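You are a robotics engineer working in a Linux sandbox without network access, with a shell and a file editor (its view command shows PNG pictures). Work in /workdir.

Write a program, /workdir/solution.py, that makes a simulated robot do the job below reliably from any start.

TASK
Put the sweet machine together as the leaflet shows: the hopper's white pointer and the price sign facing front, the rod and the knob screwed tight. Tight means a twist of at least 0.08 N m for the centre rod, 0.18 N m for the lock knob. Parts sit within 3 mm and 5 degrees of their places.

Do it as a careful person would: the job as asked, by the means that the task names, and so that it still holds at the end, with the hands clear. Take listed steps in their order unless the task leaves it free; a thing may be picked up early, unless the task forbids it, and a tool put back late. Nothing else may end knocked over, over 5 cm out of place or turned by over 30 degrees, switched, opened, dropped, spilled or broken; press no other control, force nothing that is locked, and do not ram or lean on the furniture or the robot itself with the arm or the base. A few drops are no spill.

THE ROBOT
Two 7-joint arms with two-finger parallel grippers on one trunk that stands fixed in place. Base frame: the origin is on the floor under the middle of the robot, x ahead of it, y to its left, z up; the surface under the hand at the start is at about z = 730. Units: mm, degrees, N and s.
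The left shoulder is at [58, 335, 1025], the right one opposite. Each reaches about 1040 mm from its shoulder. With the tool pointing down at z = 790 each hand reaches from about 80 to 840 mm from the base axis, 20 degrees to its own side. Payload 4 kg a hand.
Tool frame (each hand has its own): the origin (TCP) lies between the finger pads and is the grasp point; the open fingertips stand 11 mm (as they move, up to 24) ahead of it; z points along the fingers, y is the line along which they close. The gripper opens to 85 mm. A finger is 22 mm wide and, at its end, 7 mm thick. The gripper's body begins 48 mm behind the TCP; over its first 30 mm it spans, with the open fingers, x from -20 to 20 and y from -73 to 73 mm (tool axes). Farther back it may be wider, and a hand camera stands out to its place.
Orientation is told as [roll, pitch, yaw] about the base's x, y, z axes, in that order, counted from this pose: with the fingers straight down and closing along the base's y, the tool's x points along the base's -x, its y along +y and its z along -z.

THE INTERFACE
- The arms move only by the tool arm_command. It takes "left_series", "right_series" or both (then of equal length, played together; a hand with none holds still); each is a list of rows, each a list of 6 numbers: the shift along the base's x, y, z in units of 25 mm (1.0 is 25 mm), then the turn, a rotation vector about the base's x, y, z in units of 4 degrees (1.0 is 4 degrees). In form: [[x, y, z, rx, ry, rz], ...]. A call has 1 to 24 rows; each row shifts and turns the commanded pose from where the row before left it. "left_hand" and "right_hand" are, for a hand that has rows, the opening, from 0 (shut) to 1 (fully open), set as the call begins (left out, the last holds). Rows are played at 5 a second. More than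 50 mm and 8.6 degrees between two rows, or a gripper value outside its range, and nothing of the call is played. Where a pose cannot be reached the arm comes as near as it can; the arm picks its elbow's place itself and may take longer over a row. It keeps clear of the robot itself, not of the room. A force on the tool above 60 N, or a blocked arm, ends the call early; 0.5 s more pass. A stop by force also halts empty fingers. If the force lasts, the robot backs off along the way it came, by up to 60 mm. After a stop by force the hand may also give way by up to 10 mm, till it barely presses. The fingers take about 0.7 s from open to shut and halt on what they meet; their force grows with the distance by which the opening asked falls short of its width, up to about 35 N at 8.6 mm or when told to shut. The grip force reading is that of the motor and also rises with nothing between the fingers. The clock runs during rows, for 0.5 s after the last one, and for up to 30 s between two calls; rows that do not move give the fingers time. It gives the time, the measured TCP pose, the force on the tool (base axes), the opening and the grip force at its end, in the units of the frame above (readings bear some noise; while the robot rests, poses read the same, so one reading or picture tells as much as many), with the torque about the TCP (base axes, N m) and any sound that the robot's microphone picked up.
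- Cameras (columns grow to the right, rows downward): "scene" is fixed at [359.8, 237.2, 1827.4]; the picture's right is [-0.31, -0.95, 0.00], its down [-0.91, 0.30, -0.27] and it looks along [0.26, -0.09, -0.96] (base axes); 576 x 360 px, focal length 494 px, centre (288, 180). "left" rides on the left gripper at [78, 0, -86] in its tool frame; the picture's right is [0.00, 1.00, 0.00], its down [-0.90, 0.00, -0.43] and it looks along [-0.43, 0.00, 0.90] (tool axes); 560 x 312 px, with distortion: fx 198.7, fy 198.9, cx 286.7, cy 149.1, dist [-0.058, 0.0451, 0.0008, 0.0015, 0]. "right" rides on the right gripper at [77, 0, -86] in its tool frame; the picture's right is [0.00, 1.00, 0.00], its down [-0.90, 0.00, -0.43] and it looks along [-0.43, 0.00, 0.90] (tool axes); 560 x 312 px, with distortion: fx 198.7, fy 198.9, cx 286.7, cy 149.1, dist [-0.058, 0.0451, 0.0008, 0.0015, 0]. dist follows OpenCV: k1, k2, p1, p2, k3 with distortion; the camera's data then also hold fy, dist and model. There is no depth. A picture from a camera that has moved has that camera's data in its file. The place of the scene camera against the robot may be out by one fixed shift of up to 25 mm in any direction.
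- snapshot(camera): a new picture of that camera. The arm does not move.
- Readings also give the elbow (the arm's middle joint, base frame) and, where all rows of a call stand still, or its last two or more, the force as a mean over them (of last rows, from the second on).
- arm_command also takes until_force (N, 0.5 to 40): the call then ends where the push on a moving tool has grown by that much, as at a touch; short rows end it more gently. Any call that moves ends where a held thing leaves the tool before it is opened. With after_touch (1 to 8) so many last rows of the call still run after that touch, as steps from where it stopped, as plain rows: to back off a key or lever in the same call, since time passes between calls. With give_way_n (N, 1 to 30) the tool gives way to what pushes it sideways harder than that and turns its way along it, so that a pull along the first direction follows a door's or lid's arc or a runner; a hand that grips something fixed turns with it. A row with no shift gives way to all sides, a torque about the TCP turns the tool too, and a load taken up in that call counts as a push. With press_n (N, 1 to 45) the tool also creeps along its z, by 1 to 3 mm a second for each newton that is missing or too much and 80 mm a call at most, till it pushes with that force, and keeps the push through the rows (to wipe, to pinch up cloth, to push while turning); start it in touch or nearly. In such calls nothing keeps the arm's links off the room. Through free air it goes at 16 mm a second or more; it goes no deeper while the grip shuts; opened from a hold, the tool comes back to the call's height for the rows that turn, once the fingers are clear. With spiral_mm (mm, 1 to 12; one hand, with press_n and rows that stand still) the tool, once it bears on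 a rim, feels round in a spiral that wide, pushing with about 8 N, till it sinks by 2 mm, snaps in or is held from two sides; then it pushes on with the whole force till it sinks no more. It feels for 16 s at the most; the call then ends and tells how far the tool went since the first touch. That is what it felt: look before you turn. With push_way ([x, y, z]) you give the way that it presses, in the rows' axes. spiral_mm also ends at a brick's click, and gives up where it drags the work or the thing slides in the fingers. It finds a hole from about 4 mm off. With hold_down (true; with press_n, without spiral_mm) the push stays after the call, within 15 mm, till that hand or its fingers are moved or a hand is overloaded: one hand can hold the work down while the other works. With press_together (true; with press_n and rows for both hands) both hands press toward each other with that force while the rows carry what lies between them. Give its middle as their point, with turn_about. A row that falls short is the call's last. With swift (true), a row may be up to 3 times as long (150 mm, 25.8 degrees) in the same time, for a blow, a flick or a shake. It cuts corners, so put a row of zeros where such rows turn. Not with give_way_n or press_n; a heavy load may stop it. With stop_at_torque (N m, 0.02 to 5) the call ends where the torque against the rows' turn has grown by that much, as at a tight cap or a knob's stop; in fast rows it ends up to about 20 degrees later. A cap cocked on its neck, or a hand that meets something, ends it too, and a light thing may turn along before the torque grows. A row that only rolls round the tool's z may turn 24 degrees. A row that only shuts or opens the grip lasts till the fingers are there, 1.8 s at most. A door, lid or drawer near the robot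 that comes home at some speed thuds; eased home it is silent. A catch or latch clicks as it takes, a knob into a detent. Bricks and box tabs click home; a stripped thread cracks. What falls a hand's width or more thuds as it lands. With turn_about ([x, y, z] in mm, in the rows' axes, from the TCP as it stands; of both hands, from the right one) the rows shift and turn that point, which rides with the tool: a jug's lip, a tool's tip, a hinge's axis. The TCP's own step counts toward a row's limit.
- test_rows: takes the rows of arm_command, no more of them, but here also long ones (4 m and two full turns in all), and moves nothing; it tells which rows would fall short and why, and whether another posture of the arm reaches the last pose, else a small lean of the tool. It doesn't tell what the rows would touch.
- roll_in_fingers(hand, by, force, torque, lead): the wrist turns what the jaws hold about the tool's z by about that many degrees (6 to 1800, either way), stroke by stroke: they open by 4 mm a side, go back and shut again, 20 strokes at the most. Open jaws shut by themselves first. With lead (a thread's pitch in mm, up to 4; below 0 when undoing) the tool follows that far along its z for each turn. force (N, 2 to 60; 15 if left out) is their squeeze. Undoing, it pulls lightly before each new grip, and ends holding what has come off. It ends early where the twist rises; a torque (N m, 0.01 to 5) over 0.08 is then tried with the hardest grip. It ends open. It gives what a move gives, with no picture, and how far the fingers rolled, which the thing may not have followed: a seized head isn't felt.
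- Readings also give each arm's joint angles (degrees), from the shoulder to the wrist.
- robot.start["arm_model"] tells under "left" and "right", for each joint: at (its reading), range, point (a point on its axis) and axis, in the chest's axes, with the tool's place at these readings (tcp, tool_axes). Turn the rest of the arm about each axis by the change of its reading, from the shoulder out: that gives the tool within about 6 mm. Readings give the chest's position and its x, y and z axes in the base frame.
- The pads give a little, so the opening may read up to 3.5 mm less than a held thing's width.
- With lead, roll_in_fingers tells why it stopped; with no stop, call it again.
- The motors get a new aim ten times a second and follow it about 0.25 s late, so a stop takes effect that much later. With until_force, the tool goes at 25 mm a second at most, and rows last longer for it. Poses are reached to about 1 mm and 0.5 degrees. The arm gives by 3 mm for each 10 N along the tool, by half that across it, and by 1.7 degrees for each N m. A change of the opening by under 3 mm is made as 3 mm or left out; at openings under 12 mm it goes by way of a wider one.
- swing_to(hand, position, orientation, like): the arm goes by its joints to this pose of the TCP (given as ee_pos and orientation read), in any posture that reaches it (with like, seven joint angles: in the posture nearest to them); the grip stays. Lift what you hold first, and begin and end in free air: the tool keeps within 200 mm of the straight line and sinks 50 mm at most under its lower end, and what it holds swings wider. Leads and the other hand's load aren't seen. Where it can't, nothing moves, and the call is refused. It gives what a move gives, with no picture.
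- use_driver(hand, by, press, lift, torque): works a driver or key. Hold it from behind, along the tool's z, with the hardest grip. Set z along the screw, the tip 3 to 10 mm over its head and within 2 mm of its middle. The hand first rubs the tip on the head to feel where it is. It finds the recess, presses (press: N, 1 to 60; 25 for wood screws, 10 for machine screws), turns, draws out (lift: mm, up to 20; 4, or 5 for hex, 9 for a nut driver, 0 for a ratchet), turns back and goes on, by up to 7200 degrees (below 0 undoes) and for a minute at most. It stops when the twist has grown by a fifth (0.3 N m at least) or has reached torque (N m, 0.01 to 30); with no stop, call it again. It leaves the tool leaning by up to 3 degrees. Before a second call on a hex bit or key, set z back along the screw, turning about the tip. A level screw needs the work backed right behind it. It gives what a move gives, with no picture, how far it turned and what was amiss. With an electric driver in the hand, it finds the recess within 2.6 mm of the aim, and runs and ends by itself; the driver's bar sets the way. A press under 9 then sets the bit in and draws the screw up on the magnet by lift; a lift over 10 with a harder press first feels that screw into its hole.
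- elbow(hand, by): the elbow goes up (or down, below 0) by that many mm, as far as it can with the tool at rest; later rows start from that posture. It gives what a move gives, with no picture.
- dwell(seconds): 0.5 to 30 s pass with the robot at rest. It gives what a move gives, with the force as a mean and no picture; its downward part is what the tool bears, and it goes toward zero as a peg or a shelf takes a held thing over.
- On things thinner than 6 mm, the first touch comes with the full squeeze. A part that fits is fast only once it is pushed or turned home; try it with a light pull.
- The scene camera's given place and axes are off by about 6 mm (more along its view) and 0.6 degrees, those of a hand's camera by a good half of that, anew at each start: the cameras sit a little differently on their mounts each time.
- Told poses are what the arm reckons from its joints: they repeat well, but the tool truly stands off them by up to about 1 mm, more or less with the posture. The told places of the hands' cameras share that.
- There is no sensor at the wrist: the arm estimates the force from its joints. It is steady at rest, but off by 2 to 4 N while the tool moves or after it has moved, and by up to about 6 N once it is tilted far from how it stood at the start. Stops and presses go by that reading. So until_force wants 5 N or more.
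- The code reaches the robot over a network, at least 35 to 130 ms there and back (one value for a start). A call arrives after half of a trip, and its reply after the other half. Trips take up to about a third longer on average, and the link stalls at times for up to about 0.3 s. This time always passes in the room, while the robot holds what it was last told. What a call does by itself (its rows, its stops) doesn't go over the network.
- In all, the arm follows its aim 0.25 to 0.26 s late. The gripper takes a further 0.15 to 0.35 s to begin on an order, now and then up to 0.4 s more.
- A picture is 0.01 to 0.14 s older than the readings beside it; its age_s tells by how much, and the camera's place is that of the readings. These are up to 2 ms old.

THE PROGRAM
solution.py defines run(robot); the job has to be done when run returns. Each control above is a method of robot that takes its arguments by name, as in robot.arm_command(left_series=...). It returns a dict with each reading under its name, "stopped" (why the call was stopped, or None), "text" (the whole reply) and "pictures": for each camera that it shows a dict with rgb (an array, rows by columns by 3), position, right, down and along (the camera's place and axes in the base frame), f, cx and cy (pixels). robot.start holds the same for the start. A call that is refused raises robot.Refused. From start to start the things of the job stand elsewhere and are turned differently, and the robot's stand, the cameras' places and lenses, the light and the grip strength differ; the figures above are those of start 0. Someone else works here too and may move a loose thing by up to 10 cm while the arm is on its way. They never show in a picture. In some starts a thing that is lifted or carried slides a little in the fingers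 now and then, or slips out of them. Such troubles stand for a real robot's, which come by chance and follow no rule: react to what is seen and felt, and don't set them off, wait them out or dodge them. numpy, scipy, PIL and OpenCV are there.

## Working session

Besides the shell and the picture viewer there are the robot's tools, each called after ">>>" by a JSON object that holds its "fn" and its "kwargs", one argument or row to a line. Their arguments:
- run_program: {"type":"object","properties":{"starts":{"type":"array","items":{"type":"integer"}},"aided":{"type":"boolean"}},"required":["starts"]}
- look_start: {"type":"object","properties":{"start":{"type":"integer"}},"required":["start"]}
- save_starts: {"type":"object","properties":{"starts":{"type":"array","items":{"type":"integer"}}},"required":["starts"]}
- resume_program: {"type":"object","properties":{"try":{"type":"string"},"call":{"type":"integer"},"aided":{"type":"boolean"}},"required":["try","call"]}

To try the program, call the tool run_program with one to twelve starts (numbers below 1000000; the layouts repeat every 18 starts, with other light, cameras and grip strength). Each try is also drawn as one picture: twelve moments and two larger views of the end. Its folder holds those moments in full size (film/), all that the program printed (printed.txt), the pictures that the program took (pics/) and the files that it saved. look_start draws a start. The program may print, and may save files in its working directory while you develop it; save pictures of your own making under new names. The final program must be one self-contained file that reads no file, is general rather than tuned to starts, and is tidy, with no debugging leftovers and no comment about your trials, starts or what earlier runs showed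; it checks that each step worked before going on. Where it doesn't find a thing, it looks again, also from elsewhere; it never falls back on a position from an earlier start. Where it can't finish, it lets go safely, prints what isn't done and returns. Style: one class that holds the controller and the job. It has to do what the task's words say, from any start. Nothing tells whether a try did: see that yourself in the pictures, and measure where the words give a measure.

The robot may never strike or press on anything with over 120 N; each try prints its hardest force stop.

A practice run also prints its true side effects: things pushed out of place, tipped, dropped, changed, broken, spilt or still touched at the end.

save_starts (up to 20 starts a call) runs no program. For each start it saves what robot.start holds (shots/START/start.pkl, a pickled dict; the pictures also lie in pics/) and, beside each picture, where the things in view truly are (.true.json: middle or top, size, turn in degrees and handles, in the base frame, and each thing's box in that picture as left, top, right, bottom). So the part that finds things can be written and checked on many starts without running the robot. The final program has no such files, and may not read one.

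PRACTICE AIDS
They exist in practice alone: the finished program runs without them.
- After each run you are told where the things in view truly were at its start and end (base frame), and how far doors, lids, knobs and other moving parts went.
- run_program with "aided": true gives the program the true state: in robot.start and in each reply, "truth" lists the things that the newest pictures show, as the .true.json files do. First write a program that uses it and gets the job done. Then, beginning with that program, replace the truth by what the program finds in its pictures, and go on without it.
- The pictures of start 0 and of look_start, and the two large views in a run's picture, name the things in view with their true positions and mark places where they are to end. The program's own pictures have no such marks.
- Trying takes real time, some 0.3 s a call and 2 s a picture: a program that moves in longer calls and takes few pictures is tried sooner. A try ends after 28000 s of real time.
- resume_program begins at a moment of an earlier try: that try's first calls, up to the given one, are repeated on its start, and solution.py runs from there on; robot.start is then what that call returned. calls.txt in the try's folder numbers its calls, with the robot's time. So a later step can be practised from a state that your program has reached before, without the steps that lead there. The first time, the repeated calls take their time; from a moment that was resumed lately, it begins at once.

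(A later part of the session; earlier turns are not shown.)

```bash
cd /workdir; cat dev/d_parts.py
```

```text
# ---------------------------------------------------------------- the parts
# A part's frame stands as in the finished machine: z up from its underside, the front toward -y.

STANDOFF = 80.0
LIFT = 40.0
HOVER = 15.0
ALL_ROUND = range(0, 360, 15)
SEARCH_ORDER = ("block", "hopper", "domed lid", "dosing wheel", "catch dish", "stirrer", "lock knob", "small ring",
                "large ring", "coin plate", "coin box", "globe", "chute plate", "centre rod", "price sign")
SLIDES = [(0, 0, depth, 0, angle, 0) for depth, angle in ((0, 0), (4, 0), (8, 0), (3, 6), (3, -6), (2, 18), (2, -18))]
MISFITS = [(0, 0, height, x, y, 0) for height, x, y in (
    (6, 0, 0), (12, 0, 0), (0, 5, 0), (0, -5, 0), (6, 9, 0), (6, -9, 0), (6, 0, 9), (6, 0, -9), (6, 0, 16), (6, 0, -16))]


def base_shape():
    solids = [box(-55, 55, -105.6, 55.3, 0.5, 10.8), tube(0, 3.9, 10, 138.8), tube(0, 2.7, 138.8, 149.5),
              tube(25.2, 27.1, 10, 13.8, (0, -76.5)), box(58, 115.9, -61.9, -52, 0.5, 19.4),
              box(58, 115.9, -47.8, -38.1, 0.5, 19.4), box(58, 61.4, -52, -47.8, 0.5, 19.4),
              box(113.2, 115.9, -52, -47.8, 0.5, 19.4)]
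    for side in (-1, 1):
        solids.append(box(side * 41.1, side * 45.7, -46, 46, 10, 94.5))
        for end in (-1, 1):
            solids += [box(side * 28.3, side * 41.1, end * 43.7, end * 46, 10, 94.5),
                       box(side * 32.9, side * 41.1, end * 38.6, end * 43.7, 10, 94.5),
                       box(side * 28.3, side * 41.1, end * 35.4, end * 38.6, 10, 94.5)]
    return shape(solids, "red")


def block_shape():
    steps = [box(-40, 40, a, b, 7, 18) for a, b in ((-94.7, -82), (-77.6, -31.5), (-27.5, 18), (22, 35))]
    return shape([box(-40, 40, -94.7, 95, 0.5, 7), tube(8.6, 14.8, 7, 26.5, (0, 73.3))] + steps, "yellow")


def leaflet_shape():
    across = np.array([[0, 0, 1, 0], [1, 0, 0, 0], [0, 1, 0, 0], [0, 0, 0, 1.0]])
    sheet = shift(0, -96.5) @ turn("x", 63)
    rules = [[(-198, y, 0), (198, y, 0)] for y in (100, 189)] + [[(x, 100, 0), (x, 277, 0)] for x in (-119, -40, 40, 119)]
    return shape([prism([(-96.5, 0), (96.5, 0), (38.5, 265)], -210, 210, across)], spacing=6.0,
                 marks=[segment(*apply(sheet, ends), 6.0) for ends in rules])


def plate(width, height):
    return box(0.3 - width / 2, width / 2 - 0.3, -1.5, 1.5, 0.3, height - 0.3)


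def grasps(point, width, leans, headings, bite=8.0, spare=10.0, ledge=0.0, sunk=True):
    """Ways to take a part. The fingers close along y, turned by a heading, and lean about that line.

    With sunk, the point's z is the lowest that the fingers get; else the pads reach past it by bite.
    ledge is the height over the table at which the machine stops the fingers. With a small bite they may
    touch what lies under the part, by their slack.
    """
    found = []
    for lean, facing in itertools.product(leans, headings):
        depth = bite * np.cos(np.radians(lean)) + 11 * abs(np.sin(np.radians(lean)))
        centre = np.add(point, depth * UP * sunk)
        pose = turn("z", facing) @ shift(*centre) @ turn("y", lean) @ DOWN @ shift(z=bite - fingertip(width))
        found.append(Record(pose=pose, width=width, opening=min(width + 2 * spare, 85.0), lowest=centre[2] - depth,
                            ledge=ledge, slack=3.0 * (bite < 2), cost=(lean / 25) ** 2 * sunk))
    return found


def round_grasps(width, lowest, most=30, flats=0.0, **more):
    """flats is the heading at which the fingers meet two facets squarely."""
    return grasps((0, 0, lowest), width, range(-most, most + 1, 5), np.add(ALL_ROUND, flats), **more)


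def wall_grasps(inner, outer, lowest, most, **more):
    return [grasp for side in (-1, 1) for grasp in grasps(
        (0, side * (inner + outer - 1.4) / 2, lowest), outer - inner + 1.4, range(-most, most + 1, 5), ALL_ROUND, **more)]


def edge_grasps(height):
    """A plate by its side edges: at its middle to turn it over, at its top to set it in, best with its face in view."""
    at_top = grasps((0, 0, height - 17), 65, range(-40, 41, 5), (90, 270), ledge=95)
    for grasp in at_top:
        _, y, z = apply(grasp.pose, CAMERA)
        grasp.cost += (max(28 - abs(heading((z - height, y))), 0) / 8) ** 2 + 2 * (y > 0)
    return at_top + grasps((0, 0, height / 2), 65, [*range(-130, -44, 5), *range(45, 131, 5)], (90, 270),
                           bite=5, ledge=np.inf, sunk=False)


def spare_grasps(point, width, leans, headings=(90,), bite=5.0, frame=np.eye(4)):
    """Ways to pick up a part that lies on another side, or to take it from the other hand; not to set it in."""
    found = grasps(point, width, leans, headings, bite, 6.0, ledge=np.inf, sunk=False)
    return [Record(**vars(grasp) | dict(pose=frame @ grasp.pose @ turn("z", roll))) for grasp in found for roll in (0, 180)]


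def from_below(width, reach, leans=(180,)):
    """A round part by its underside, the fingertips reaching that far up."""
    return spare_grasps((0, 0, 0), width, leans, range(0, 180, 15), reach)


def from_the_side(width, heights, bite):
    """A round part across its axis."""
    return [grasp for z in heights for grasp in spare_grasps((0, 0, z), width, (65, 90, 115), range(0, 360, 30), bite)]


def flat_grasps(width, height):
    """A plate that lies flat, by two edges, with the fingertips on what it lies on."""
    across = shift(z=height / 2) @ turn("y", 90)
    return [grasp for z in (11, height - 11) for grasp in spare_grasps((0, 0, z), width, (-90, 90), bite=1.8)] + [
        grasp for z in (-13, 13) for grasp in spare_grasps((0, 0, z), height, (-90, 90), bite=1.8, frame=across)]


def badge(start, end, across, sign, twins, flanks=()):
    """A stripe, lighter (1) or darker (-1) than its sides and flanks, that tells a part from its turned twins."""
    line = np.linspace(start, end, 12)
    return Record(lines=np.array([line, line - across, line + across, *(line + flank for flank in flanks)]),
                  sign=sign, twins=[np.eye(4), *twins])


def end_over_end(height):
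    return shift(z=height) @ turn("y", 180)


def part(body, seat, entry, holds, turns=(0,), rests=(0,), tumbles=(), stands=None, **more):
    """seat is its place in the base's frame; entry how far over that it first meets the machine.

    turns are the turns about z that are as good as the seat. rests are the tilts about x, some after a turn
    about z, at which it lies on the table; tumbles those after a fall, stands those at which it can be put down.
    berths are its places in the block's frame, host the part that centres it, leeway how high over its seat
    it may seem to stop when it is home. A slim part needs a second camera to tell how it lies in the fingers.
    """
    def poses(tilts):
        pairs = [tilt if isinstance(tilt, tuple) else (tilt, 0) for tilt in tilts]
        return [lying(body, turn("x", tilt) @ turn("z", spin)) for tilt, spin in pairs]

    traits = dict(screwed=False, flats=False, slim=False, badge=None, berths=(), host=None, leeway=2.8, hover=HOVER,
                  key=0, play=0.85) | more
    return Record(body=body, seat=seat, entry=entry, grasps=holds, turns=turns, rests=poses(rests),
                  tumbles=poses(tumbles), stands=poses(stands or rests[:1]),
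                  period=1 if turns is ALL_ROUND else 360 / len(turns), **traits)


def fixtures():
    """The things that stay where they are."""
    shapes = dict(base=base_shape(), leaflet=leaflet_shape(), block=block_shape())
    return {name: Record(body=body, rests=[shift(z=TABLE)], tumbles=[], period=360, badge=None, berths=(), slim=False)
            for name, body in shapes.items()}


def catalogue():
    """The parts in the leaflet's order."""
    hexagon = [(8.08 * np.cos(a), 8.08 * np.sin(a)) for a in np.radians(range(0, 360, 60))]
    pointer = [(-11, -49.8), (0, -63.7), (11, -49.8)]
    thin = dict(bite=5, spare=7)
    spout = dict(bite=5, spare=6, ledge=50, sunk=False)
    pockets = [circle(8.5, 10.3, apply(turn("z", angle), [23, 0, 0])) for angle in (0, 120, 240)]
    return {
        "catch dish": part(
            shape([tube(0, 22, 0.3, 3), tube(20.9, 23.9, 0.3, 13.8)], "yellow"),
            shift(0, -76.5, 12), 4, round_grasps(48, 5.5, 15, bite=6, spare=7) + from_below(48, 9), ALL_ROUND,
            tumbles=(180,), leeway=4.2),
        "coin box": part(
            shape([plate(65, 81.5), box(-25.8, 25.8, -31, -28, 0.5, 39.7), box(-25.8, -22.9, -28, -1.5, 0.5, 39.7),
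                   box(22.9, 25.8, -28, -1.5, 0.5, 39.7), box(-22.9, 22.9, -28, -1.5, 0.5, 3)], "shady",
                  clarity=0.8),
            shift(0, 41.1, 12), 83,
            grasps((0, 0, 66), 65, range(-40, 41, 5), (90, 270), ledge=95)
            + spare_grasps((-19, 0, 22), 51.6, range(-135, -44, 15)) + spare_grasps((0, 0, 22), 65, range(45, 136, 15))
            + spare_grasps((0, -14.7, 22), 32.5, (-105, -90, -75, 75, 90, 105), (0,), -8),
            tumbles=(90, -90, (90, 78), (90, -78)), hover=63, key=np.inf),
        "chute plate": part(
            shape([plate(65, 38), box(-13.7, 13.7, -24.1, -1.5, 19.7, 21.7), box(-13.7, 13.7, -20, -1.5, 33.3, 35.7),
                   box(-13.7, -10.9, -24.1, -1.5, 21.7, 33.3), box(10.9, 13.7, -24.1, -1.5, 21.7, 33.3)]),
            shift(0, -41.1, 12), 83,
            edge_grasps(38) + grasps((-16, 0, 28), 27, range(-130, -39, 5), (90,), **spout)
            + grasps((16, 0, 28), 27, range(40, 131, 5), (270,), **spout)
            + spare_grasps((0, 0, 9), 65, range(150, 211, 15)),
            rests=(40.3, -90), tumbles=(90, 174), stands=(40.3, -90), slim=True, key=np.inf),
        "price sign": part(
            shape([plate(50, 62)], "green", clarity=0.7), shift(87.3, -50, 8), 12,
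            grasps((0, 0, 44), 3, range(-30, 31, 5), (0, 180), bite=10) + flat_grasps(50, 62), rests=(90,), slim=True,
            key=np.inf, berths=[shift(0, y, 7) for y in (20, -29.5, -79.8)],
            badge=badge((-18, -1.6, 53), (18, -1.6, 53), (0, 0, 7), 1,
                        [turn("z", 180), end_over_end(62), end_over_end(62) @ turn("z", 180)])),
        "coin plate": part(
            shape([plate(65, 42), box(-17, 17, -15, -7.5, 18.3, 22.7),
                   prism(np.multiply(hexagon, 0.75) + [0, 20.5], 1.5, 8, turn("x", 90))], "yellow"),
            shift(0, -41.1, 50), 45, edge_grasps(42) + flat_grasps(65, 42) + spare_grasps((0, 0, 8), 65, (150, 165, 180)),
            rests=(126, 90), tumbles=(-90,), stands=(52.5, 126), slim=True, key=np.inf,
            badge=badge((-7, -1.6, 34), (7, -1.6, 34), (0, 0, 4), -1, [end_over_end(42)], [(-20, 0, 0), (20, 0, 0)])),
        "hopper": part(
            shape([tube(4.3, 10, 0.3, 6.5), box(-49.8, 49.8, -49.8, 49.8, 6.5, 11.8), tube(38, 42, 11.8, 40.6),
                   prism(pointer, 6.5, 11.8)], "dark",
                  [circle(4.3, 11.8), circle(8.5, 11.8, (0, -24))]
                  + [segment(a, b, 0.6) for a, b in itertools.combinations(np.c_[pointer, [11.8] * 3], 2)]),
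            shift(z=89), 61, wall_grasps(38, 42, 20, 30, spare=7) + from_below(20, 5.5), tumbles=(180,),
            key=12, play=0.6,
            badge=badge((0, -53, 12), (0, -58, 12), (14, 0, 0), 1, [turn("z", angle) for angle in (90, 180, 270)])),
        "dosing wheel": part(
            shape([tube(4.3, 36.3, 0.5, 10.3), tube(4.3, 11, 10.3, 21.8)], "white", pockets), shift(z=101), 49,
            round_grasps(22, 12, 35, 7.5, bite=6, spare=7) + from_below(72.6, 10), (0, 120, 240), tumbles=(180,)),
        "stirrer": part(
            shape([tube(4.3, 10.8, 0.5, 15.4)] + [box(10, 32.8, -2, 2, 0.5, 4.2, turn("z", 90 * k)) for k in range(4)],
                  "blue"),
            shift(z=123), 27,
            round_grasps(22, 5.5, 30, 7.5, bite=6, spare=7) + spare_grasps((0, 0, 2), 65.6, (180,), (0, 90)),
            (0, 90, 180, 270), tumbles=(180,)),
        "large ring": part(
            shape([tube(42.7, 49.9, 0.5, 15.3)]), shift(z=101), 49,
            wall_grasps(43, 50, 8, 15, ledge=131, **thin), ALL_ROUND, host="hopper"),
        "centre rod": part(
            shape([prism(hexagon, 0, 72.5), tube(0, 2.7, 72.5, 104.7)]), shift(z=140.5), 10,
            grasps((0, 0, 45), 14, range(-30, 31, 5), range(0, 360, 60), bite=14, spare=8)
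            + from_the_side(15, (14, 55), 3),
            ALL_ROUND, rests=(90,), screwed=True, flats=True, slim=True, berths=[shift(0, 73.3, 7)]),
        "globe": part(
            shape([tube(43.2, 46.3, 0, 12), lathe([(43.2, 12), (46.3, 12), (55.3, 28), (52, 28)]),
                   lathe([(52, 28), (55.3, 28), (58.3, 44), (55, 44)]),
                   lathe([(55, 44), (58.3, 44), (56.2, 60), (52, 60)]),
                   lathe([(52, 60), (56.2, 60), (45.6, 79.7), (33.2, 79.7)]), tube(33.2, 37.3, 79.7, 94.8)],
                  belly=(45.5 * UP, np.array([58.6, 58.6, 54.5])), clarity=0.8),
            shift(z=116.7), 129,
            round_grasps(75, 83, 20) + spare_grasps((0, 44.7, 4), 4.5, range(120, 241, 30), range(0, 360, 30)),
            ALL_ROUND, tumbles=(180, 120), host="hopper"),
        "small ring": part(
            shape([tube(38, 43.7, 0.4, 13.5)], "yellow"), shift(z=200), 46,
            wall_grasps(38.2, 44, 6.5, 20, ledge=212, **thin), ALL_ROUND, host="globe"),
        "domed lid": part(
            shape([tube(3.6, 31.8, 0.3, 6.1), lathe([(3.6, 6.1), (44, 6.1), (44, 8.7), (15.5, 17), (3.6, 17)]),
                   tube(3.6, 15.5, 17, 26.7)], "red"),
            shift(z=207.5), 38, round_grasps(31.2, 18, bite=6, spare=7) + from_below(64, 5.3), ALL_ROUND,
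            tumbles=(180,), host="globe"),
        "lock knob": part(
            shape([tube(0, 9, 0.3, 2.3), tube(0, 14.2, 2.3, 19.1)], "dark"), shift(z=235), 10.5,
            round_grasps(29.6, 3, 40, spare=7) + from_below(29.6, 14) + from_the_side(29.6, (8,), 5),
            ALL_ROUND, tumbles=(180, 90), screwed=True),
    }
```

```bash
cd /workdir; cat dev/e_plan.py
```

```text
# ---------------------------------------------------------------- reaching and planning

HANDS = ("left", "right")
CANTS = np.array([0, -8, 8, -15, 15])  # how far the fingers may be askew on a part at the end of the reach


def other_hand(hand):
    return HANDS[hand == "left"]


def side_of(hand):
    return 1 if hand == "left" else -1


def parking(hand):
    return shift(420, side_of(hand) * 520, TABLE + 330) @ turn("z", 180 + side_of(hand) * 27) @ DOWN


def looking_at(point, facing, lean, span):
    """The tool's pose whose camera has the point before it, over the fingers."""
    return shift(*point) @ turn("z", facing) @ turn("y", lean) @ DOWN @ shift(*-(CAMERA + span * SIGHT))


def make_arm(model, chest):
    shoulder, elbow, wrist = np.array(model["point"])[[1, 3, 5]]
    return Record(shoulder=shoulder + chest, upper=norm(elbow - shoulder), fore=norm(wrist - elbow),
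                  hand=norm(np.array(model["tcp"]) - wrist),
                  roll_sign=-np.sign(np.dot(model["axis"][6], model["tool_axes"][2])))


def posture(arm, poses):
    """With the elbow up: the wrist's distance from the shoulder, its bearing, its bend and the hand's roll."""
    pointing = poses[..., :3, 2]
    span = poses[..., :3, 3] - arm.hand * pointing - arm.shoulder
    reach = norm(span)
    along = np.minimum((reach ** 2 + arm.upper ** 2 - arm.fore ** 2) / (2 * reach), arm.upper)[..., None]
    above = np.cross(unit(span), unit(np.cross(UP, span)))
    forearm = unit(span - along * unit(span) - np.sqrt(arm.upper ** 2 - along ** 2) * above)
    hinge = np.cross(forearm, pointing)
    bend = np.arctan2(norm(hinge), (forearm * pointing).sum(-1))
    roll = np.arctan2((poses[..., :3, 0] * hinge).sum(-1), -(poses[..., :3, 1] * hinge).sum(-1))
    return reach, np.degrees(np.arctan2(span[..., 1], span[..., 0])), np.degrees(bend), np.degrees(roll)


def strain(arm, poses, rolling=True):
    """How near the poses are to the arm's limits: 0 at ease, infinite out of reach."""
    reach, bearing, bend, roll = posture(arm, poses)
    total = 0.0
    for value, easy, limit in ((reach, 680, 727), (-reach, -330, -270), (bend, 95, 114), (-bend, -30, -12),
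                               (np.abs(roll) * rolling, 125, 166), (np.abs(bearing), 80, 110)):
        share = np.maximum(value - easy, 0) / (limit - easy)
        total = total + np.where(share > 1, np.inf, 2 * share ** 2)
    return total


def within_reach(arm, pose, reach=715.0):
    """The pose, drawn level toward the shoulder as far as the arm needs."""
    span = pose[:3, 3] - arm.hand * pose[:3, 2] - arm.shoulder
    excess = norm(span[:2]) - np.sqrt(max(reach ** 2 - span[2] ** 2, 0))
    return shift(*-unit(span[:2]) * max(excess, 0)) @ pose


def to_coordinates(arm, pose, roll=None):
    """Position, lean and turn of the tool, the turn counted as the last joint makes it."""
    _, bearing, _, usual = posture(arm, pose)
    lean = unit(np.cross(-UP, pose[:3, 2]))[:2] * np.degrees(np.arccos(np.clip(-pose[2, 2], -1, 1)))
    wound = bearing + 180 + (usual if roll is None else roll)
    facing = heading(-(twist([0, 0, 0, *-lean, 0]) @ pose)[:2, 0])
    return np.r_[pose[:3, 3], lean, wound + wrap(facing - wound)]


def from_coordinates(values):
    return twist([*values[:5], 0]) @ turn("z", values[5]) @ DOWN


def sweep(corners, step, angle=8.0, tight=lambda pose: False):
    """Poses along the straight lines between coordinates; four times as many where it is tight."""
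    poses = []
    for a, b in zip(corners, corners[1:]):
        count = int(np.ceil(max(norm((b - a)[:3]) / step, norm((b - a)[3:]) / angle)))
        marks = np.linspace(a, b, count + 1)
        for here, there in zip(marks, marks[1:]):
            parts = 4 if tight(from_coordinates(here)) or tight(from_coordinates(there)) else 1
            poses += [from_coordinates(values) for values in np.linspace(here, there, parts + 1)[1:]]
    return poses


def room(bodies, obstacles, enough=20.0):
    """The least gap between any of the placed bodies and the obstacles or the table."""
    gap = enough
    for body, pose in bodies:
        points = apply(pose, body.points)
        low, high = points.min(0), points.max(0)
        gap = min(gap, low[2] - TABLE)
        for other, where in obstacles:
            centre = apply(where, (other.low + other.high) / 2)
            if norm(centre - np.clip(centre, low, high)) < norm(other.high - other.low) / 2 + gap:
                gap = clearance(body, pose, other, where, gap)
    return gap


def route(arm, start, roll, end, load, obstacles):
    """A way of the tool from start to end that keeps its load, (body, pose in the tool), clear."""
    first, last = to_coordinates(arm, start, roll), to_coordinates(arm, end)

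    def gap_at(pose):
        return room([(body, pose @ offset) for body, offset in load], obstacles, 30.0)

    at_ends = gap_at(start), gap_at(end)
    best, step, stretched = None, 40.0 / len(load), np.isinf(strain(arm, start, rolling=False))
    for detour, height in itertools.product((0, 150), range(0, 401, 50)):
        corners = [first]
        for share, values in ((0, first), (0.5, (first + last) / 2), (1, last)):
            raised = np.r_[values[0] - detour * (share == 0.5), values[1], max(values[2], TABLE + height), values[3:]]
            raised[:3] = within_reach(arm, from_coordinates(raised), 722)[:3, 3]
            corners.append(raised)
        corners.append(last)
        poses = sweep(corners, 15.0, 6.0)
        if not poses:
            return []
        beyond = np.isinf(strain(arm, np.array(poses), rolling=False))
        if beyond[beyond.argmin() * stretched:].any():
            continue
        worst = np.inf
        for pose in poses:
            wanted = min(25.0, *(gap - 1 + max(norm((pose - there)[:2, 3]) - 5, 0) / 3
                                 for gap, there in zip(at_ends, (start, end))))
            gap = gap_at(pose)
            worst = min(worst, gap - wanted if gap > min(4, *at_ends) - 1 else -np.inf)
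            if worst < -15:
                break
        if worst >= -15 and (best is None or worst > best[0]):
            best = worst, corners
        if worst >= 0:
            break
    return sweep(best[1], step, tight=lambda pose: gap_at(pose) < 14) if best else None


def cheapest_chain(taking, leaving, passing, goals, legs=4):
    """The cheapest carries from place 0 to a goal, each as (way of holding, place); no place means a hand-over.

    taking and leaving are costs by place and way, passing by the giver's and the taker's way.
    """
    holding, history, best = taking[0], [], (np.inf, None)
    for _ in range(legs):
        options = holding + leaving + 6.0
        arrival, bringing = options.min(1), options.argmin(1)
        goal = goals[arrival[goals].argmin()]
        if arrival[goal] < best[0]:
            chain = [(bringing[goal], goal)]
            for sources, ways in history[::-1]:
                source = sources[chain[0][0]]
                chain.insert(0, (ways[source], source) if source < len(ways) else (source - len(ways), None))
            best = arrival[goal], chain
        if best[0] <= holding.min() + 12.0:
            break
        onward = np.vstack([arrival[:, None] + taking, holding[:, None] + passing])
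        holding = onward.min(0)
        history.append((onward.argmin(0), bringing))
    return best[1]


def passing_costs(ways):
    """A first guess at the cost of each hand-over, and a number that is the same for hand-overs of like shape."""
    poses = np.array([grasp.pose for _, grasp in ways])
    pads = [np.array([apply(grasp.pose, (0, side * (grasp.width / 2 + 4), fingertip(grasp.width) - 10))
                      for _, grasp in ways]) for side in (-1, 1)]
    apart = np.min([cdist(a, b) for a in pads for b in pads], 0)
    angles = np.degrees(np.arccos(np.clip(poses[:, :3, 2] @ poses[:, :3, 2].T, -1, 1)))
    left = np.array([hand == "left" for hand, _ in ways])
    possible = (left[:, None] != left) & (angles > 75) & (apart > 17)
    shapes = ([1.3, 2.1, 0.7, 0] @ np.linalg.inv(poses)) @ (poses @ [37, 59, 83, 1]).T * np.where(left, 1, -1)
    return np.where(possible, 20 + ((angles - 115) / 30) ** 2 + 60 / apart.clip(17), np.inf), shapes


def meeting(arms, body, ways, spots, obstacles):
    """The part's pose for a hand-over between two ways of holding it, if there is one."""
    for (_, staying), (_, moving) in itertools.permutations(ways):
        shut, wide = gripper_shape(round(staying.width)), gripper_shape(round(moving.opening))
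        states = [(gripper_shape(round(moving.width + 8)), 0)] + [(wide, back) for back in (0, 15, 35)]
        if any(clearance(shut, staying.pose, other, moving.pose @ shift(z=-back), 3.0) < 2 for other, back in states):
            return None
    grasps_of = dict(ways)
    across = unit(grasps_of["right"].pose[:3, 2] - grasps_of["left"].pose[:3, 2])
    aligned = inverse(turn("z", heading(across) - 90) @ turn("x", np.degrees(np.arcsin(across[2])))) @ shift(*-body.middle)
    turns = [turn("z", yaw) @ turn("x", tilt) @ turn("y", roll) @ aligned
             for yaw in range(-60, 61, 20) for tilt in (-20, 0, 20) for roll in range(0, 360, 20)]
    places = [shift(*spot, TABLE + height) for spot in spots for height in (130, 190, 250, 310)]
    poses = np.reshape(np.reshape(places, (-1, 1, 4, 4)) @ turns, (-1, 4, 4))
    costs = (poses[:, 2, 3] - TABLE) / 150
    for hand, grasp in ways:
        tools = poses @ grasp.pose
        costs += strain(arms[hand], tools) + strain(arms[hand], tools @ shift(z=-STANDOFF)) / 2
        costs += (1 + tools[:, 2, 2]) ** 2 + np.where(tools[:, 2, 3] - TABLE < 120 * (1.5 + tools[:, 2, 2]), np.inf, 0)
    for number in np.argsort(costs)[:200:4]:
        bodies = [(gripper_shape(85), poses[number] @ grasp.pose @ shift(z=-back))
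                  for _, grasp in ways for back in (0, STANDOFF)] + [(body, poses[number])]
        if costs[number] < 9 and room(bodies, obstacles, 30.0) >= 30:
            return poses[number]
    return None


def reach_costs(arms, ways, tools, raised):
    """The costs of taking and of leaving the part, by place and way."""
    leaning = np.degrees(np.arccos(np.clip(-tools[..., 2, 2], -1, 1)))
    leaving = np.where(leaning > 54, np.inf, (leaning / 25) ** 2 + (leaning / 38) ** 6)
    taking = np.zeros_like(leaving)
    for hand in HANDS:
        own = np.isfinite(leaving) & [way[0] == hand for way in ways]
        leaving[own] += np.maximum(strain(arms[hand], tools[own]), strain(arms[hand], raised[own]))
        taking[own] = strain(arms[hand], tools[own] @ shift(z=-STANDOFF)) / 2
    return taking + leaving, leaving


def plan(arms, part, pose, seat, spots, obstacles, held=None):
    """The next step of the best plan that brings the part to its seat, if need be by free spots and hand-overs.

    A step with a grasp is to take the part, from the other hand at a meeting; one without is to put it at a target.
    """
    ways = [(held.hand, held.grasp)] if held else []
    ways += [(hand, grasp) for hand in HANDS for grasp in part.grasps]
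    facings = ALL_ROUND if len(part.turns) < len(ALL_ROUND) else (0,)
    places = [pose] + [seat @ turn("z", angle) for angle in part.turns]
    goals = np.arange(1, len(places))
    places += [shift(*spot) @ turn("z", angle) @ rest for spot in spots for angle in facings for rest in part.stands]
    tools = np.array(places)[:, None] @ np.array([grasp.pose for _, grasp in ways])
    drops = np.array([max(grasp.ledge + 1.5 - part.seat[2, 3] - grasp.lowest, 0) for _, grasp in ways])
    tools[goals, :, 2, 3] += np.minimum(drops, part.entry)
    canted = np.array([shift(z=abs(angle) / 3) @ tools[0] @ turn("x", angle) for angle in CANTS])
    costs, _ = reach_costs(arms, ways, canted, shift(z=LIFT) @ canted)
    cants = (costs + CANTS[:, None] ** 2 / 7).argmin(0) * [not grasp.slack for _, grasp in ways]
    tools[0] = canted[cants, range(len(ways))]
    raised = tools.copy()
    raised[..., 2, 3] += LIFT
    raised[goals, :, 2, 3] += part.entry + part.hover - LIFT - np.minimum(drops, part.entry)
    taking, leaving = reach_costs(arms, ways, tools, raised)
    if part.screwed:
        for (angle, most), hand in itertools.product(((-65, 4), (-35, np.inf), (35, np.inf), (65, 4)), HANDS):
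            own = np.ix_(goals, [way[0] == hand for way in ways])
            turned = shift(z=6) @ about(seat[:3, 3], angle) @ tools[own]
            leaving[own] += np.minimum(strain(arms[hand], turned) / 2, most)
    leaving[goals] += np.where(np.isinf(drops), np.inf, [grasp.cost for _, grasp in ways])
    leaving[goals[-1] + 1:] += norm(np.array(places)[goals[-1] + 1:, None, :2, 3] - pose[:2, 3]) / 200
    taking[0] += CANTS[cants] ** 2 / 7
    taking[goals], leaving[0] = np.inf, np.inf
    passing, shapes = passing_costs(ways)
    same = np.unique(np.round(tools[..., :3, 1:] @ [100, 37, 1] + 0.123, 1).reshape(-1, 3), axis=0,
                     return_inverse=True)[1].reshape(taking.shape)
    checked, meetings = set(), {}
    if held:
        taking[0], taking[:, 0], passing[:, 0] = np.inf, np.inf, np.inf
        taking[0, 0], same[0, 0] = 0.0, -1
        checked.add(-1)
    while chain := cheapest_chain(taking, leaving, passing, goals):
        stops = [(0, chain[0][0]), chain[-1][::-1]]
        pairs = []
        for (way, place), (onward, _) in zip(chain, chain[1:]):
            stops += [(place, way), (place, onward)] * (place is not None)
            pairs += [(way, onward)] * (place is None and (way, onward) not in meetings)
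        stops = [stop for stop in stops if same[stop] not in checked]
        if stops:
            grasp, tool = ways[stops[0][1]][1], tools[stops[0]]
            wide = gripper_shape(round(grasp.opening))
            gap = room([(wide, tool @ shift(z=-grasp.slack)), (wide, raised[stops[0]]), (wide, tool @ shift(z=-30)),
                        (gripper_shape(round(grasp.width)), tool @ shift(z=-grasp.slack)),
                        (gripper_shape(85), tool @ shift(z=-STANDOFF))], obstacles, 8.0)
            checked.add(same[stops[0]])
            for costs in (taking, leaving):
                costs[same == same[stops[0]]] += np.inf if gap < 1 else 3 * (1 - gap / 8) ** 2
        elif pairs:
            meetings[pairs[0]] = meeting(arms, part.body, [ways[way] for way in pairs[0]], spots, obstacles)
            if meetings[pairs[0]] is None:
                passing[np.abs(shapes - shapes[pairs[0]]) < 1e-5] = np.inf
        elif not held:
            hand, grasp = ways[chain[0][0]]
            return Record(hand=hand, grasp=grasp, approach=inverse(pose) @ tools[0, chain[0][0]], legs=len(chain))
        elif chain[0][1] is None:
            hand, grasp = ways[chain[1][0]]
            return Record(hand=hand, grasp=grasp, approach=grasp.pose, meeting=meetings[0, chain[1][0]], legs=len(chain))
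        else:
            return Record(grasp=None, target=places[chain[0][1]], final=len(chain) == 1, drop=drops[0], legs=len(chain))
    return None


def spare_place(arm, load, poses, obstacles):
    """Of the poses for the held part, the one that the arm reaches best with room for the fingers, if any."""
    tools = np.array(poses) @ inverse(load[1][1])
    costs = strain(arm, tools) + strain(arm, shift(z=LIFT) @ tools) + 40 * (1 + tools[:, 2, 2]) ** 2
    for number in np.argsort(costs):
        bodies = [(load[0][0], tools[number] @ shift(z=-3)), (gripper_shape(85), tools[number] @ shift(z=-STANDOFF))]
        if costs[number] < 15 and room(bodies, obstacles, 2.0) >= 1:
            return poses[number]
    return None


# ---------------------------------------------------------------- feeling for a seat
# The chances are kept on a grid of errors in x, y and yaw.

ERRORS = np.stack(np.meshgrid(*[np.linspace(-6, 6, 41)] * 2, np.linspace(-5, 5, 21), indexing="ij"), -1)


def first_chances(centre, angle, spreads):
    """Chances round a centre, with spreads along the heading angle, across it and in yaw."""
    return (1 + (((ERRORS - centre) @ turn("z", angle)[:3, :3] / spreads) ** 2).sum(-1) / 4) ** -3.5


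def after_miss(chances, tried, keyed, play=0.85):
    return chances * (1 - 0.9 * np.exp(-(((ERRORS - tried) * [1, 1, keyed / 1.5] / play) ** 2).sum(-1) ** 2))


def likeliest(chances, keyed):
    summed = gaussian_filter(chances, (1.2, 1.2, 0.8 * keyed))
    return ERRORS[np.unravel_index(summed.argmax(), summed.shape)]
```

```bash
cd /workdir; sed -n 1,430p dev/g_ctl.py
```

```text
# ---------------------------------------------------------------- the robot and the job

SURVEY = np.array([(520, 440), (700, 330), (480, 220), (660, 90), (480, -40)])
USUAL_POSTURE = [-27, 15, 0, 90, 0, 75, 0]
THREAD = 6 * 360
PITCH = 1.0


class Trouble(Exception):
    """A step did not work."""


class Assembler:
    def __init__(self, robot):
        self.robot = robot
        self.state = dict(robot.start)
        self.arms = {hand: make_arm(robot.start["arm_model"][hand], robot.start["chest position"]) for hand in HANDS}
        self.aims = {hand: self.tool(hand) for hand in HANDS}
        self.cameras = {hand: Record(error=np.zeros(7)) for hand in HANDS}
        self.parts = catalogue()
        self.things = fixtures() | self.parts
        self.poses = {}  # of the things on the table
        self.seated = {}  # the poses of the mounted parts in the base's frame
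        self.doubtful = []  # mounted parts that did not pass their check
        self.missing = {}  # where things that have to be found again were last
        self.ghosts = []  # (name, pose) where a part seemed to lie but could not be taken
        self.held = None
        self.working = "left"
        self.parked = set()
        self.table = None  # an outline within which there is table for sure

    # ------------------------------------------------------------ moving

    def call(self, control, **arguments):
        try:
            reply = getattr(self.robot, control)(**arguments)
        except self.robot.Refused as refusal:
            raise Trouble(f"refused: {refusal}") from refusal
        self.state.update(reply)
        return reply

    def tool(self, hand):
        pose = shift(*self.state[hand + "_ee_pos"])
        pose[:3, :3] = Rotation.from_euler("xyz", self.state[hand + "_orientation"], degrees=True).as_matrix()
        return pose @ DOWN

    def opening(self, hand):
        return self.state[hand + "_opening"]

    def play(self, hand, poses, opening=None, **options):
        """Takes the tool through the poses; gives why it stopped early, if it did."""
        rows = [(difference(a, b) / [25, 25, 25, 4, 4, 4]).tolist() for a, b in zip([self.aims[hand]] + poses, poses)]
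        if opening is not None:
            options[hand + "_hand"] = float(np.clip(opening / 85, 0, 1))
        size = int(np.ceil(len(rows) / np.ceil(len(rows) / 24)))
        for first in range(0, len(rows), size):
            reply = self.call("arm_command", **{hand + "_series": rows[first:first + size]}, **options)
            stop = reply["stopped"] or (any("out of reach" in key for key in reply) and "fell short")
            self.aims[hand] = self.tool(hand) if stop else poses[min(first + size, len(rows)) - 1]
            if stop and "left the tool" in stop:
                raise Trouble("it slipped from the fingers")
            if stop:
                return stop
        return None

    def glide(self, hand, target, step=30.0, angle=6.0, **options):
        start = self.aims[hand]
        change = difference(start, target)
        count = max(1, int(np.ceil(max(norm(change[:3]) / step, norm(change[3:]) / angle))))
        poses = []
        for share in np.arange(1, count + 1) / count:
            pose = twist(change * share)
            pose[:3, :3] = pose[:3, :3] @ start[:3, :3]
            poses.append(shift(*start[:3, 3]) @ pose)
        return self.play(hand, poses, **options)

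    def rest(self, hand):
        """Lets the arm come to rest and counts further moves from where it truly stands."""
        self.call("dwell", seconds=0.5)
        self.aims[hand] = self.tool(hand)

    def settle(self, hand, target, within=0.4, tries=3):
        """Brings the tool onto a near target, as exactly as it goes."""
        for _ in range(tries):
            error = difference(self.tool(hand), target)
            if norm(error[:3]) < within and norm(error[3:]) < within:
                return
            self.glide(hand, target, step=5, until_force=12)
            self.rest(hand)

    def lower(self, hand, goal, beyond=3.0):
        """Lowers the tool gently to the goal, or beyond, till it touches; gives how far it stays over the goal."""
        self.glide(hand, shift(z=-beyond) @ goal, step=1.0, until_force=6)
        self.rest(hand)
        return self.tool(hand)[2, 3] - goal[2, 3]

    def grip(self, hand, opening):
        self.play(hand, [self.aims[hand]], opening)
        return self.opening(hand)

    def placed(self, without=None):
        """The bodies on the table and in the machine, with their poses."""
        poses = dict(self.poses)
        if "base" in poses and without != "base":
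            poses |= {name: poses["base"] @ seat for name, seat in self.seated.items()}
        return [(self.things[name].body, pose) for name, pose in poses.items() if name != without]

    def laden(self, hand):
        return bool(self.held) and self.held.hand == hand

    def held_pose(self):
        return self.tool(self.held.hand) @ self.held.offset

    def load(self, hand):
        """The bodies that move with the tool, with their poses in it."""
        load = [(gripper_shape(round(self.opening(hand))), np.eye(4))]
        if self.laden(hand):
            load.append((self.parts[self.held.name].body, self.held.offset))
        return load

    def obstacles(self, hand):
        """What is in this hand's way, the other hand and its forearm included."""
        other = other_hand(hand)
        tool = self.tool(other)
        wrist = tool[:3, 3] - self.arms[other].hand * tool[:3, 2]
        way = unit(np.array(self.state[other + "_elbow"]) - wrist)
        forearm = shift(*wrist) @ turn("z", heading(way)) @ turn("y", np.degrees(np.arccos(way[2])))
        return self.placed() + [(body, tool @ offset) for body, offset in self.load(other)] + [
            (LIMB, forearm), (LIMB, tool @ shift(z=-470))]

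    def wound_up(self, hand):
        """Whether the arm has left its usual posture, in which the elbow is up and the wrist bent down."""
        _, shoulder, swivel, _, forearm, wrist, _ = self.state[hand + "_joint angles"]
        return shoulder < -20 or abs(swivel) > 95 or abs(forearm) > 135 or wrist < -25

    def unwind(self, hand):
        """Lifts the tool high over the table and swings the arm back into its usual posture."""
        for inward in (0, 60, 60):
            here = self.aims[hand]
            way = unit(parking(hand)[:2, 3] - here[:2, 3]) * inward
            if here[2, 3] < TABLE + 340:
                raised = within_reach(self.arms[hand], shift(*way, TABLE + 380 - here[2, 3]) @ here, 690)
                self.glide(hand, raised, step=10, until_force=15)
        places = [shift(x, y * side_of(hand), 70) @ parking(hand) for x, y in ((0, 0), (80, -200), (0, -350), (130, 0))]
        for pose in places if self.aims[hand][2, 3] > TABLE + 200 else ():
            angles = Rotation.from_matrix((pose @ DOWN)[:3, :3]).as_euler("xyz", degrees=True)
            with contextlib.suppress(Trouble):
                self.call("swing_to", hand=hand, position=pose[:3, 3].tolist(), orientation=angles.tolist(),
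                          like=USUAL_POSTURE)
                break
        self.rest(hand)

    def travel(self, hand, target, opening=None):
        """Goes to the target through free air, and opens the fingers there if they are empty."""
        self.parked.discard(hand)
        for attempt in range(3):
            if attempt == 2 or self.wound_up(hand):
                self.unwind(hand)
            roll = self.state[hand + "_joint angles"][6] * self.arms[hand].roll_sign
            poses = route(self.arms[hand], self.aims[hand], roll, target, self.load(hand), self.obstacles(hand))
            if poses is None:
                raise Trouble(f"no free way for the {hand} hand")
            stop = self.play(hand, poses + [target])
            if stop not in (None, "fell short"):
                raise Trouble(stop)
            if stop or abs(self.state[hand + "_joint angles"][2]) > 40:
                self.call("elbow", hand=hand, by=200)
                self.aims[hand] = self.tool(hand)
            if stop is None:
                if opening is not None and not self.laden(hand) and abs(opening - self.opening(hand)) > 3:
                    self.grip(hand, opening)
                return
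        raise Trouble(f"the {hand} hand does not get there")

    def park(self, hand):
        self.travel(hand, parking(hand), 85)
        self.parked.add(hand)

    def use(self, hand):
        """Makes room for this hand to work."""
        if other_hand(hand) not in self.parked:
            self.park(other_hand(hand))
        self.working = hand

    # ------------------------------------------------------------ looking

    def view_in(self, reply, hand):
        return make_view(reply["pictures"][hand], self.cameras[hand], self.tool(hand), self.opening(hand))

    def look(self, hand):
        self.rest(hand)
        return self.view_in(self.call("snapshot", camera=hand), hand)

    def viewpoints(self, hand, point, span, leans=range(-20, 51, 10)):
        """Free tool poses that show the point from about that far, one for each side, the easiest first."""
        found, obstacles = [], self.obstacles(hand)
        for facing in range(0, 360, 30):
            poses = np.array([looking_at(point, facing, lean, span + more) for more in (0, 40, 80) for lean in leans])
            costs = strain(self.arms[hand], poses) + [more + (lean / 30) ** 2 for more in range(3) for lean in leans]
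            for cost, pose in sorted(zip(costs, poses), key=lambda pair: pair[0]):
                if np.isfinite(cost) and room([(gripper_shape(85), pose)], obstacles, 35.0) >= 35:
                    found.append(Record(cost=cost, pose=pose, facing=facing, side=-turn("z", facing)[:3, 0]))
                    break
        return sorted(found, key=lambda viewpoint: viewpoint.cost)

    def look_round(self, point, span, count, hand=None):
        """Views of the point from several sides."""
        if hand is None:
            hand = min(HANDS, key=lambda hand: norm(point - self.arms[hand].shoulder) - 100 * (hand == self.working)
                       + 500 * self.laden(hand))
        self.use(hand)
        viewpoints = self.viewpoints(hand, point, span, range(-10, 51, 10))
        chosen, views = viewpoints[:1], []
        while len(chosen) < min(count, len(viewpoints)):
            chosen.append(max(viewpoints, key=lambda one: min(
                abs(wrap(one.facing - other.facing)) or -np.inf for other in chosen) - 8 * one.cost))
        for viewpoint in sorted(chosen, key=lambda one: to_coordinates(self.arms[hand], one.pose)[5]):
            with contextlib.suppress(Trouble):
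                self.travel(hand, viewpoint.pose, 85)
                views.append(self.look(hand))
        return views

    def look_from(self, hand, point, sides, span, leans):
        """A view of the point from as near one of the sides as the hand gets; the idle hand keeps to its own half."""
        viewpoints = [one for one in self.viewpoints(hand, point, span, leans)
                      if hand == self.working or one.side[1] * side_of(hand) > 0.4]
        views = []
        for viewpoint in sorted(viewpoints, key=lambda one: one.cost - 6 * np.dot(sides, one.side).max())[:3]:
            with contextlib.suppress(Trouble):
                self.travel(hand, viewpoint.pose, 85)
                views.append(self.look(hand))
                break
        if hand != self.working:
            self.use(self.working)
        return views

    def scan(self, offset=(0, 0)):
        """Views of the whole table from high up."""
        views = []
        for hand in HANDS:
            self.use(hand)
            side = side_of(hand)
            for x, y in (SURVEY + offset) * [1, side] + [0, min(60 * side, 0)]:
                self.travel(hand, within_reach(self.arms[hand], looking_at((x, y, TABLE), 90 * side, 18, 430)), 85)
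                views.append(self.look(hand))
        return views

    # ------------------------------------------------------------ finding things

    def survey(self):
        """Finds the base, corrects the cameras' mounts on it, and finds all else."""
        for offset in ((0, 0), (-40, 20), (30, -30)):
            views = [self.view_in(self.robot.start, hand) for hand in HANDS if not any(offset)] + self.scan(offset)
            sheets = [lay_out(view, WORKTOP, 6.0) for view in views]
            for name in ("base", "leaflet"):
                self.poses[name] = self.candidates(name, sheets)[0][1]
            if self.calibrate(views):
                break
            print("base: it is not where it was; looking again")
        else:
            raise LookupError("the base is not found")
        sheets = [lay_out(view, WORKTOP, 3.0) for view in views]
        found = {}
        for name in SEARCH_ORDER:
            found[name] = self.candidates(name, sheets)
            self.poses[name] = found[name][0][1]
        for name in SEARCH_ORDER:
            if not self.decide(name, found[name], views):
                self.missing[name] = found[name][0][1]
        self.table = cv2.convexHull(np.float32(np.vstack(
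            [apply(pose, body.corners)[:, :2] for body, pose in self.placed("leaflet")])))

    def calibrate(self, views):
        """Fits the base's pose and the cameras' errors together. Tells whether all close views agree with them."""
        guess, body, close = upright(self.poses["base"]), self.things["base"].body, []
        for hand in HANDS[::-1]:
            close += self.look_round(apply(guess, [20, -25, 40]), 260, 4, hand)
        views = views + close

        def place(x):
            self.cameras["left"].error, self.cameras["right"].error = x[3:10], x[10:]
            return [guess @ shift(*x[:2]) @ turn("z", x[2])] * len(views)

        x, _ = fit([(view, body, ()) for view in views], place, [10, 10, 5] + [3, 3, 4, 0.4, 0.4, 0.4, 0.3] * 2,
                   (4, 4, 3, 3, 2, 2, 1.5, 1.5, 1, 1, 0.8, 0.8))
        shares = [refine([view], body, place(x)[0], (), (0.3,) * 6, (1, 0.8))[1] for view in close]
        agreed = min(shares, default=0) > 0.33
        self.poses["base"] = place(x * agreed)[0]
        return agreed

    def candidates(self, name, sheets):
        """The poses at which the sheets seem to show the thing, each with its score, the best first."""
        thing, found = self.things[name], []
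        lost = apply(self.missing[name], thing.body.middle) if name in self.missing.keys() & self.parts else None
        guesses = [((1.6 if lost is None else 1.25) - abs(x) / 200, self.poses["block"] @ shift(x) @ berth, RESTING)
                   for berth in thing.berths if "block" in self.poses
                   for x in ((0, -14, 14, -28, 28) if len(thing.berths) > 1 else (0,))]
        guesses += [(1.0, self.missing[name], RESTING)] if name in self.missing else []
        if lost is not None and norm((lost - self.poses["base"][:3, 3])[:2]) < 200:
            guesses += [(1.0, self.poses["base"] @ shift(z=height) @ thing.seat @ turn("z", angle), PERCHED)
                        for height in (0, 7) for angle in range(0, int(thing.period), 180 if np.isinf(thing.key) else 15)]
        for score, pose in search(sheets, thing, self.placed(name), guesses, lost):
            failures = sum(other == name and alike(pose, ghost) and norm((pose - ghost)[:3] @ [*thing.body.middle, 1]) < 12
                           for other, ghost in self.ghosts)
            found.append((score * 0.8 ** failures, pose))
        return sorted(found, key=lambda pair: -pair[0])

    def candidates_near(self, name, views, point, radius):
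        sheets = [lay_out(view, point[:2] + [[-radius], [radius]], 3.0) for view in views]
        return self.candidates(name, sheets) if views else []

    def decide(self, name, found, views, least=0.36):
        """Settles on one of the candidates, after closer looks if they leave a doubt. Tells whether there was one."""
        thing, looked, closer = self.things[name], [], []
        if convincing(thing, found) and self.orient(name, found[0][1], views):
            return True
        for score, pose in found:
            middle = apply(pose, thing.body.middle)
            if len(looked) < 3 and score > 0.6 * found[0][0] and all(norm(middle - other) > 50 for other in looked):
                looked.append(middle)
                self.poses[name] = pose
                views = self.look_round(middle, 240, 3)
                near = self.candidates_near(name, views, middle, norm(thing.body.high - thing.body.low) + middle[2] - TABLE)
                closer += [(0.7 * better + 0.3 * max(score, better / 2), pose, views) for better, pose in near[:1]]
                if near and near[0][0] > 0.52:
                    break
        self.poses.pop(name, None)
        score, pose, views = max(closer, key=lambda entry: entry[0], default=(0, None, None))
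        if score > least:
            self.orient(name, pose, views)
        return score > least

    def orient(self, name, pose, views):
        """Notes the thing's pose, choosing among its twins by its badge. Tells whether no doubt is left."""
        thing = self.things[name]
        self.poses[name] = pose
        if not thing.badge:
            return True
        before = self.missing.get(name, pose)
        twins = sorted((pose @ twin for twin in thing.badge.twins), key=lambda twin: norm(difference(before, twin)[3:]))
        shown = [badge_shown(views, thing, twin, self.placed(name)) for twin in twins]
        self.poses[name] = twins[likeliest_twin(shown)]
        return max(shown) > 0.1

    def truer_twin(self, name, pose, views, cover=()):
        """How the part is turned from this pose, if its badge shows that it is."""
        part = self.parts[name]
        twins = part.badge.twins if part.badge else ()
        shown = [badge_shown(views, part, pose @ twin, [*cover, *self.placed(name)]) for twin in twins]
        return twins[likeliest_twin(shown)] if twins and likeliest_twin(shown) else None

    def gone(self, name, point, views):
        """Whether the thing lay near the point, but the views of that place show it shifted or not at all."""
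        body, pose, others = self.things[name].body, self.poses[name], self.placed(name)
        if norm((apply(pose, body.middle) - point)[:2]) > 220:
            return False
        _, share = refine(views, body, pose, others, (1, 1, 0.5, 0.5, 0.5, 1.5))
        seen, better = refine(views, body, pose, others, RESTING, (5, 4, 3, 2, 1.5, 1, 1, 0.8))
        shifted = better > share - 0.03 and norm((seen - pose)[:3] @ [*body.middle, 1]) > 3.5
        return share > 0 and (shifted or share < 0.33 * body.clarity)

    def relocate(self, name, neighbours=True):
        """Looks for a missing thing round where it was last, then all over the table; and after its neighbours."""
        last = np.r_[apply(self.missing[name], self.things[name].body.middle)[:2], TABLE + 20]
        views = self.look_round(last, 340, 3)
        moved_too = [other for other in SEARCH_ORDER if neighbours and other in self.poses and self.gone(other, last, views)]
        self.missing |= {other: self.poses.pop(other) for other in moved_too}
        for other in moved_too:
            self.relocate(other, False)
        done = self.decide(name, self.candidates_near(name, views, last, 210), views)
        for offset, least in (((0, 0), 0.36), ((-130, 60), 0.33), ((70, -60), 0.28)):
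            if not done:
                views = self.scan(offset)
                found = self.candidates(name, [lay_out(view, WORKTOP, 3.0) for view in views])
                done = self.decide(name, found, views, least)
        if not done:
            raise LookupError(f"the {name} is not found")
        del self.missing[name]

    def relocate_base(self):
        for span in (340, 420):
            middle = apply(self.missing["base"], [20, -25, 40])
            views = self.look_round(middle, span, 4)
            fits = [self.machine_in(views, guess) for _, guess in self.candidates_near("base", views, middle, 260)[:5]]
            base, share = max(fits, key=lambda pair: pair[1], default=(None, 0))
            if share > 0.38:
                self.poses["base"] = base
                del self.missing["base"]
                return
        raise LookupError("the base is not found")

    def confirm(self, name, pose, views, cover):
        """A part's pose, refined from near views; the last of them has to show it where it is expected."""
        part, others = self.parts[name], cover + self.placed(name)
        berths = [shift(z=TABLE) @ berth for berth in part.berths]
        resting = any(alike(pose @ twin, rest) for rest in part.rests + part.tumbles + berths
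                      for twin in (part.badge.twins if part.badge else [np.eye(4)]))
        seen, _ = refine(views, part.body, pose, others, RESTING if resting else PERCHED, (5, 4, 3, 2, 1.5, 1, 1))
        _, share = refine(views[-1:], part.body, seen, others, (0.5,) * 6, (1.5, 1.2))
        if share < 0.4 * part.body.clarity or norm((seen - pose)[:3] @ [*part.body.middle, 1]) > 8:
            raise Trouble("it is not where it was")
        self.mind_badge(name, seen, views, cover)
        return seen

    def mind_badge(self, name, pose, views, cover):
        """Gives up the step if the part, held or about to be taken, proves to be turned otherwise than thought."""
        twin = self.truer_twin(name, pose, views, cover)
        if twin is None:
            return
        if self.held:
            held = self.held
            held.offset, held.origin = held.offset @ twin, None if held.origin is None else held.origin @ twin
            held.grasp = Record(**vars(held.grasp) | dict(pose=inverse(twin) @ held.grasp.pose))
        else:
            self.missing[name] = pose @ twin
        raise Trouble("it is the other way round")

    def machine_in(self, views, guess, cover=()):
        """The base's pose as the views show it and the parts on it, and the share of their edges met."""
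        items = [(self.things["base"].body, np.eye(4))]
        items += [(self.parts[name].body, seat) for name, seat in self.seated.items()]
        base = upright(guess)
        sightings = [(view, body, [*cover, *((other, base @ seat) for other, seat in items if other is not body)])
                     for view in views for body, _ in items]
        x, share = fit(sightings, lambda x: [base @ twist([*x[:3], 0, 0, x[3]]) @ seat for _, seat in items] * len(views),
                       (2, 2, 0.7, 1), (4, 3, 2, 1.5, 1, 1, 0.8))
        return base @ twist([*x[:3], 0, 0, x[3]]), share
```

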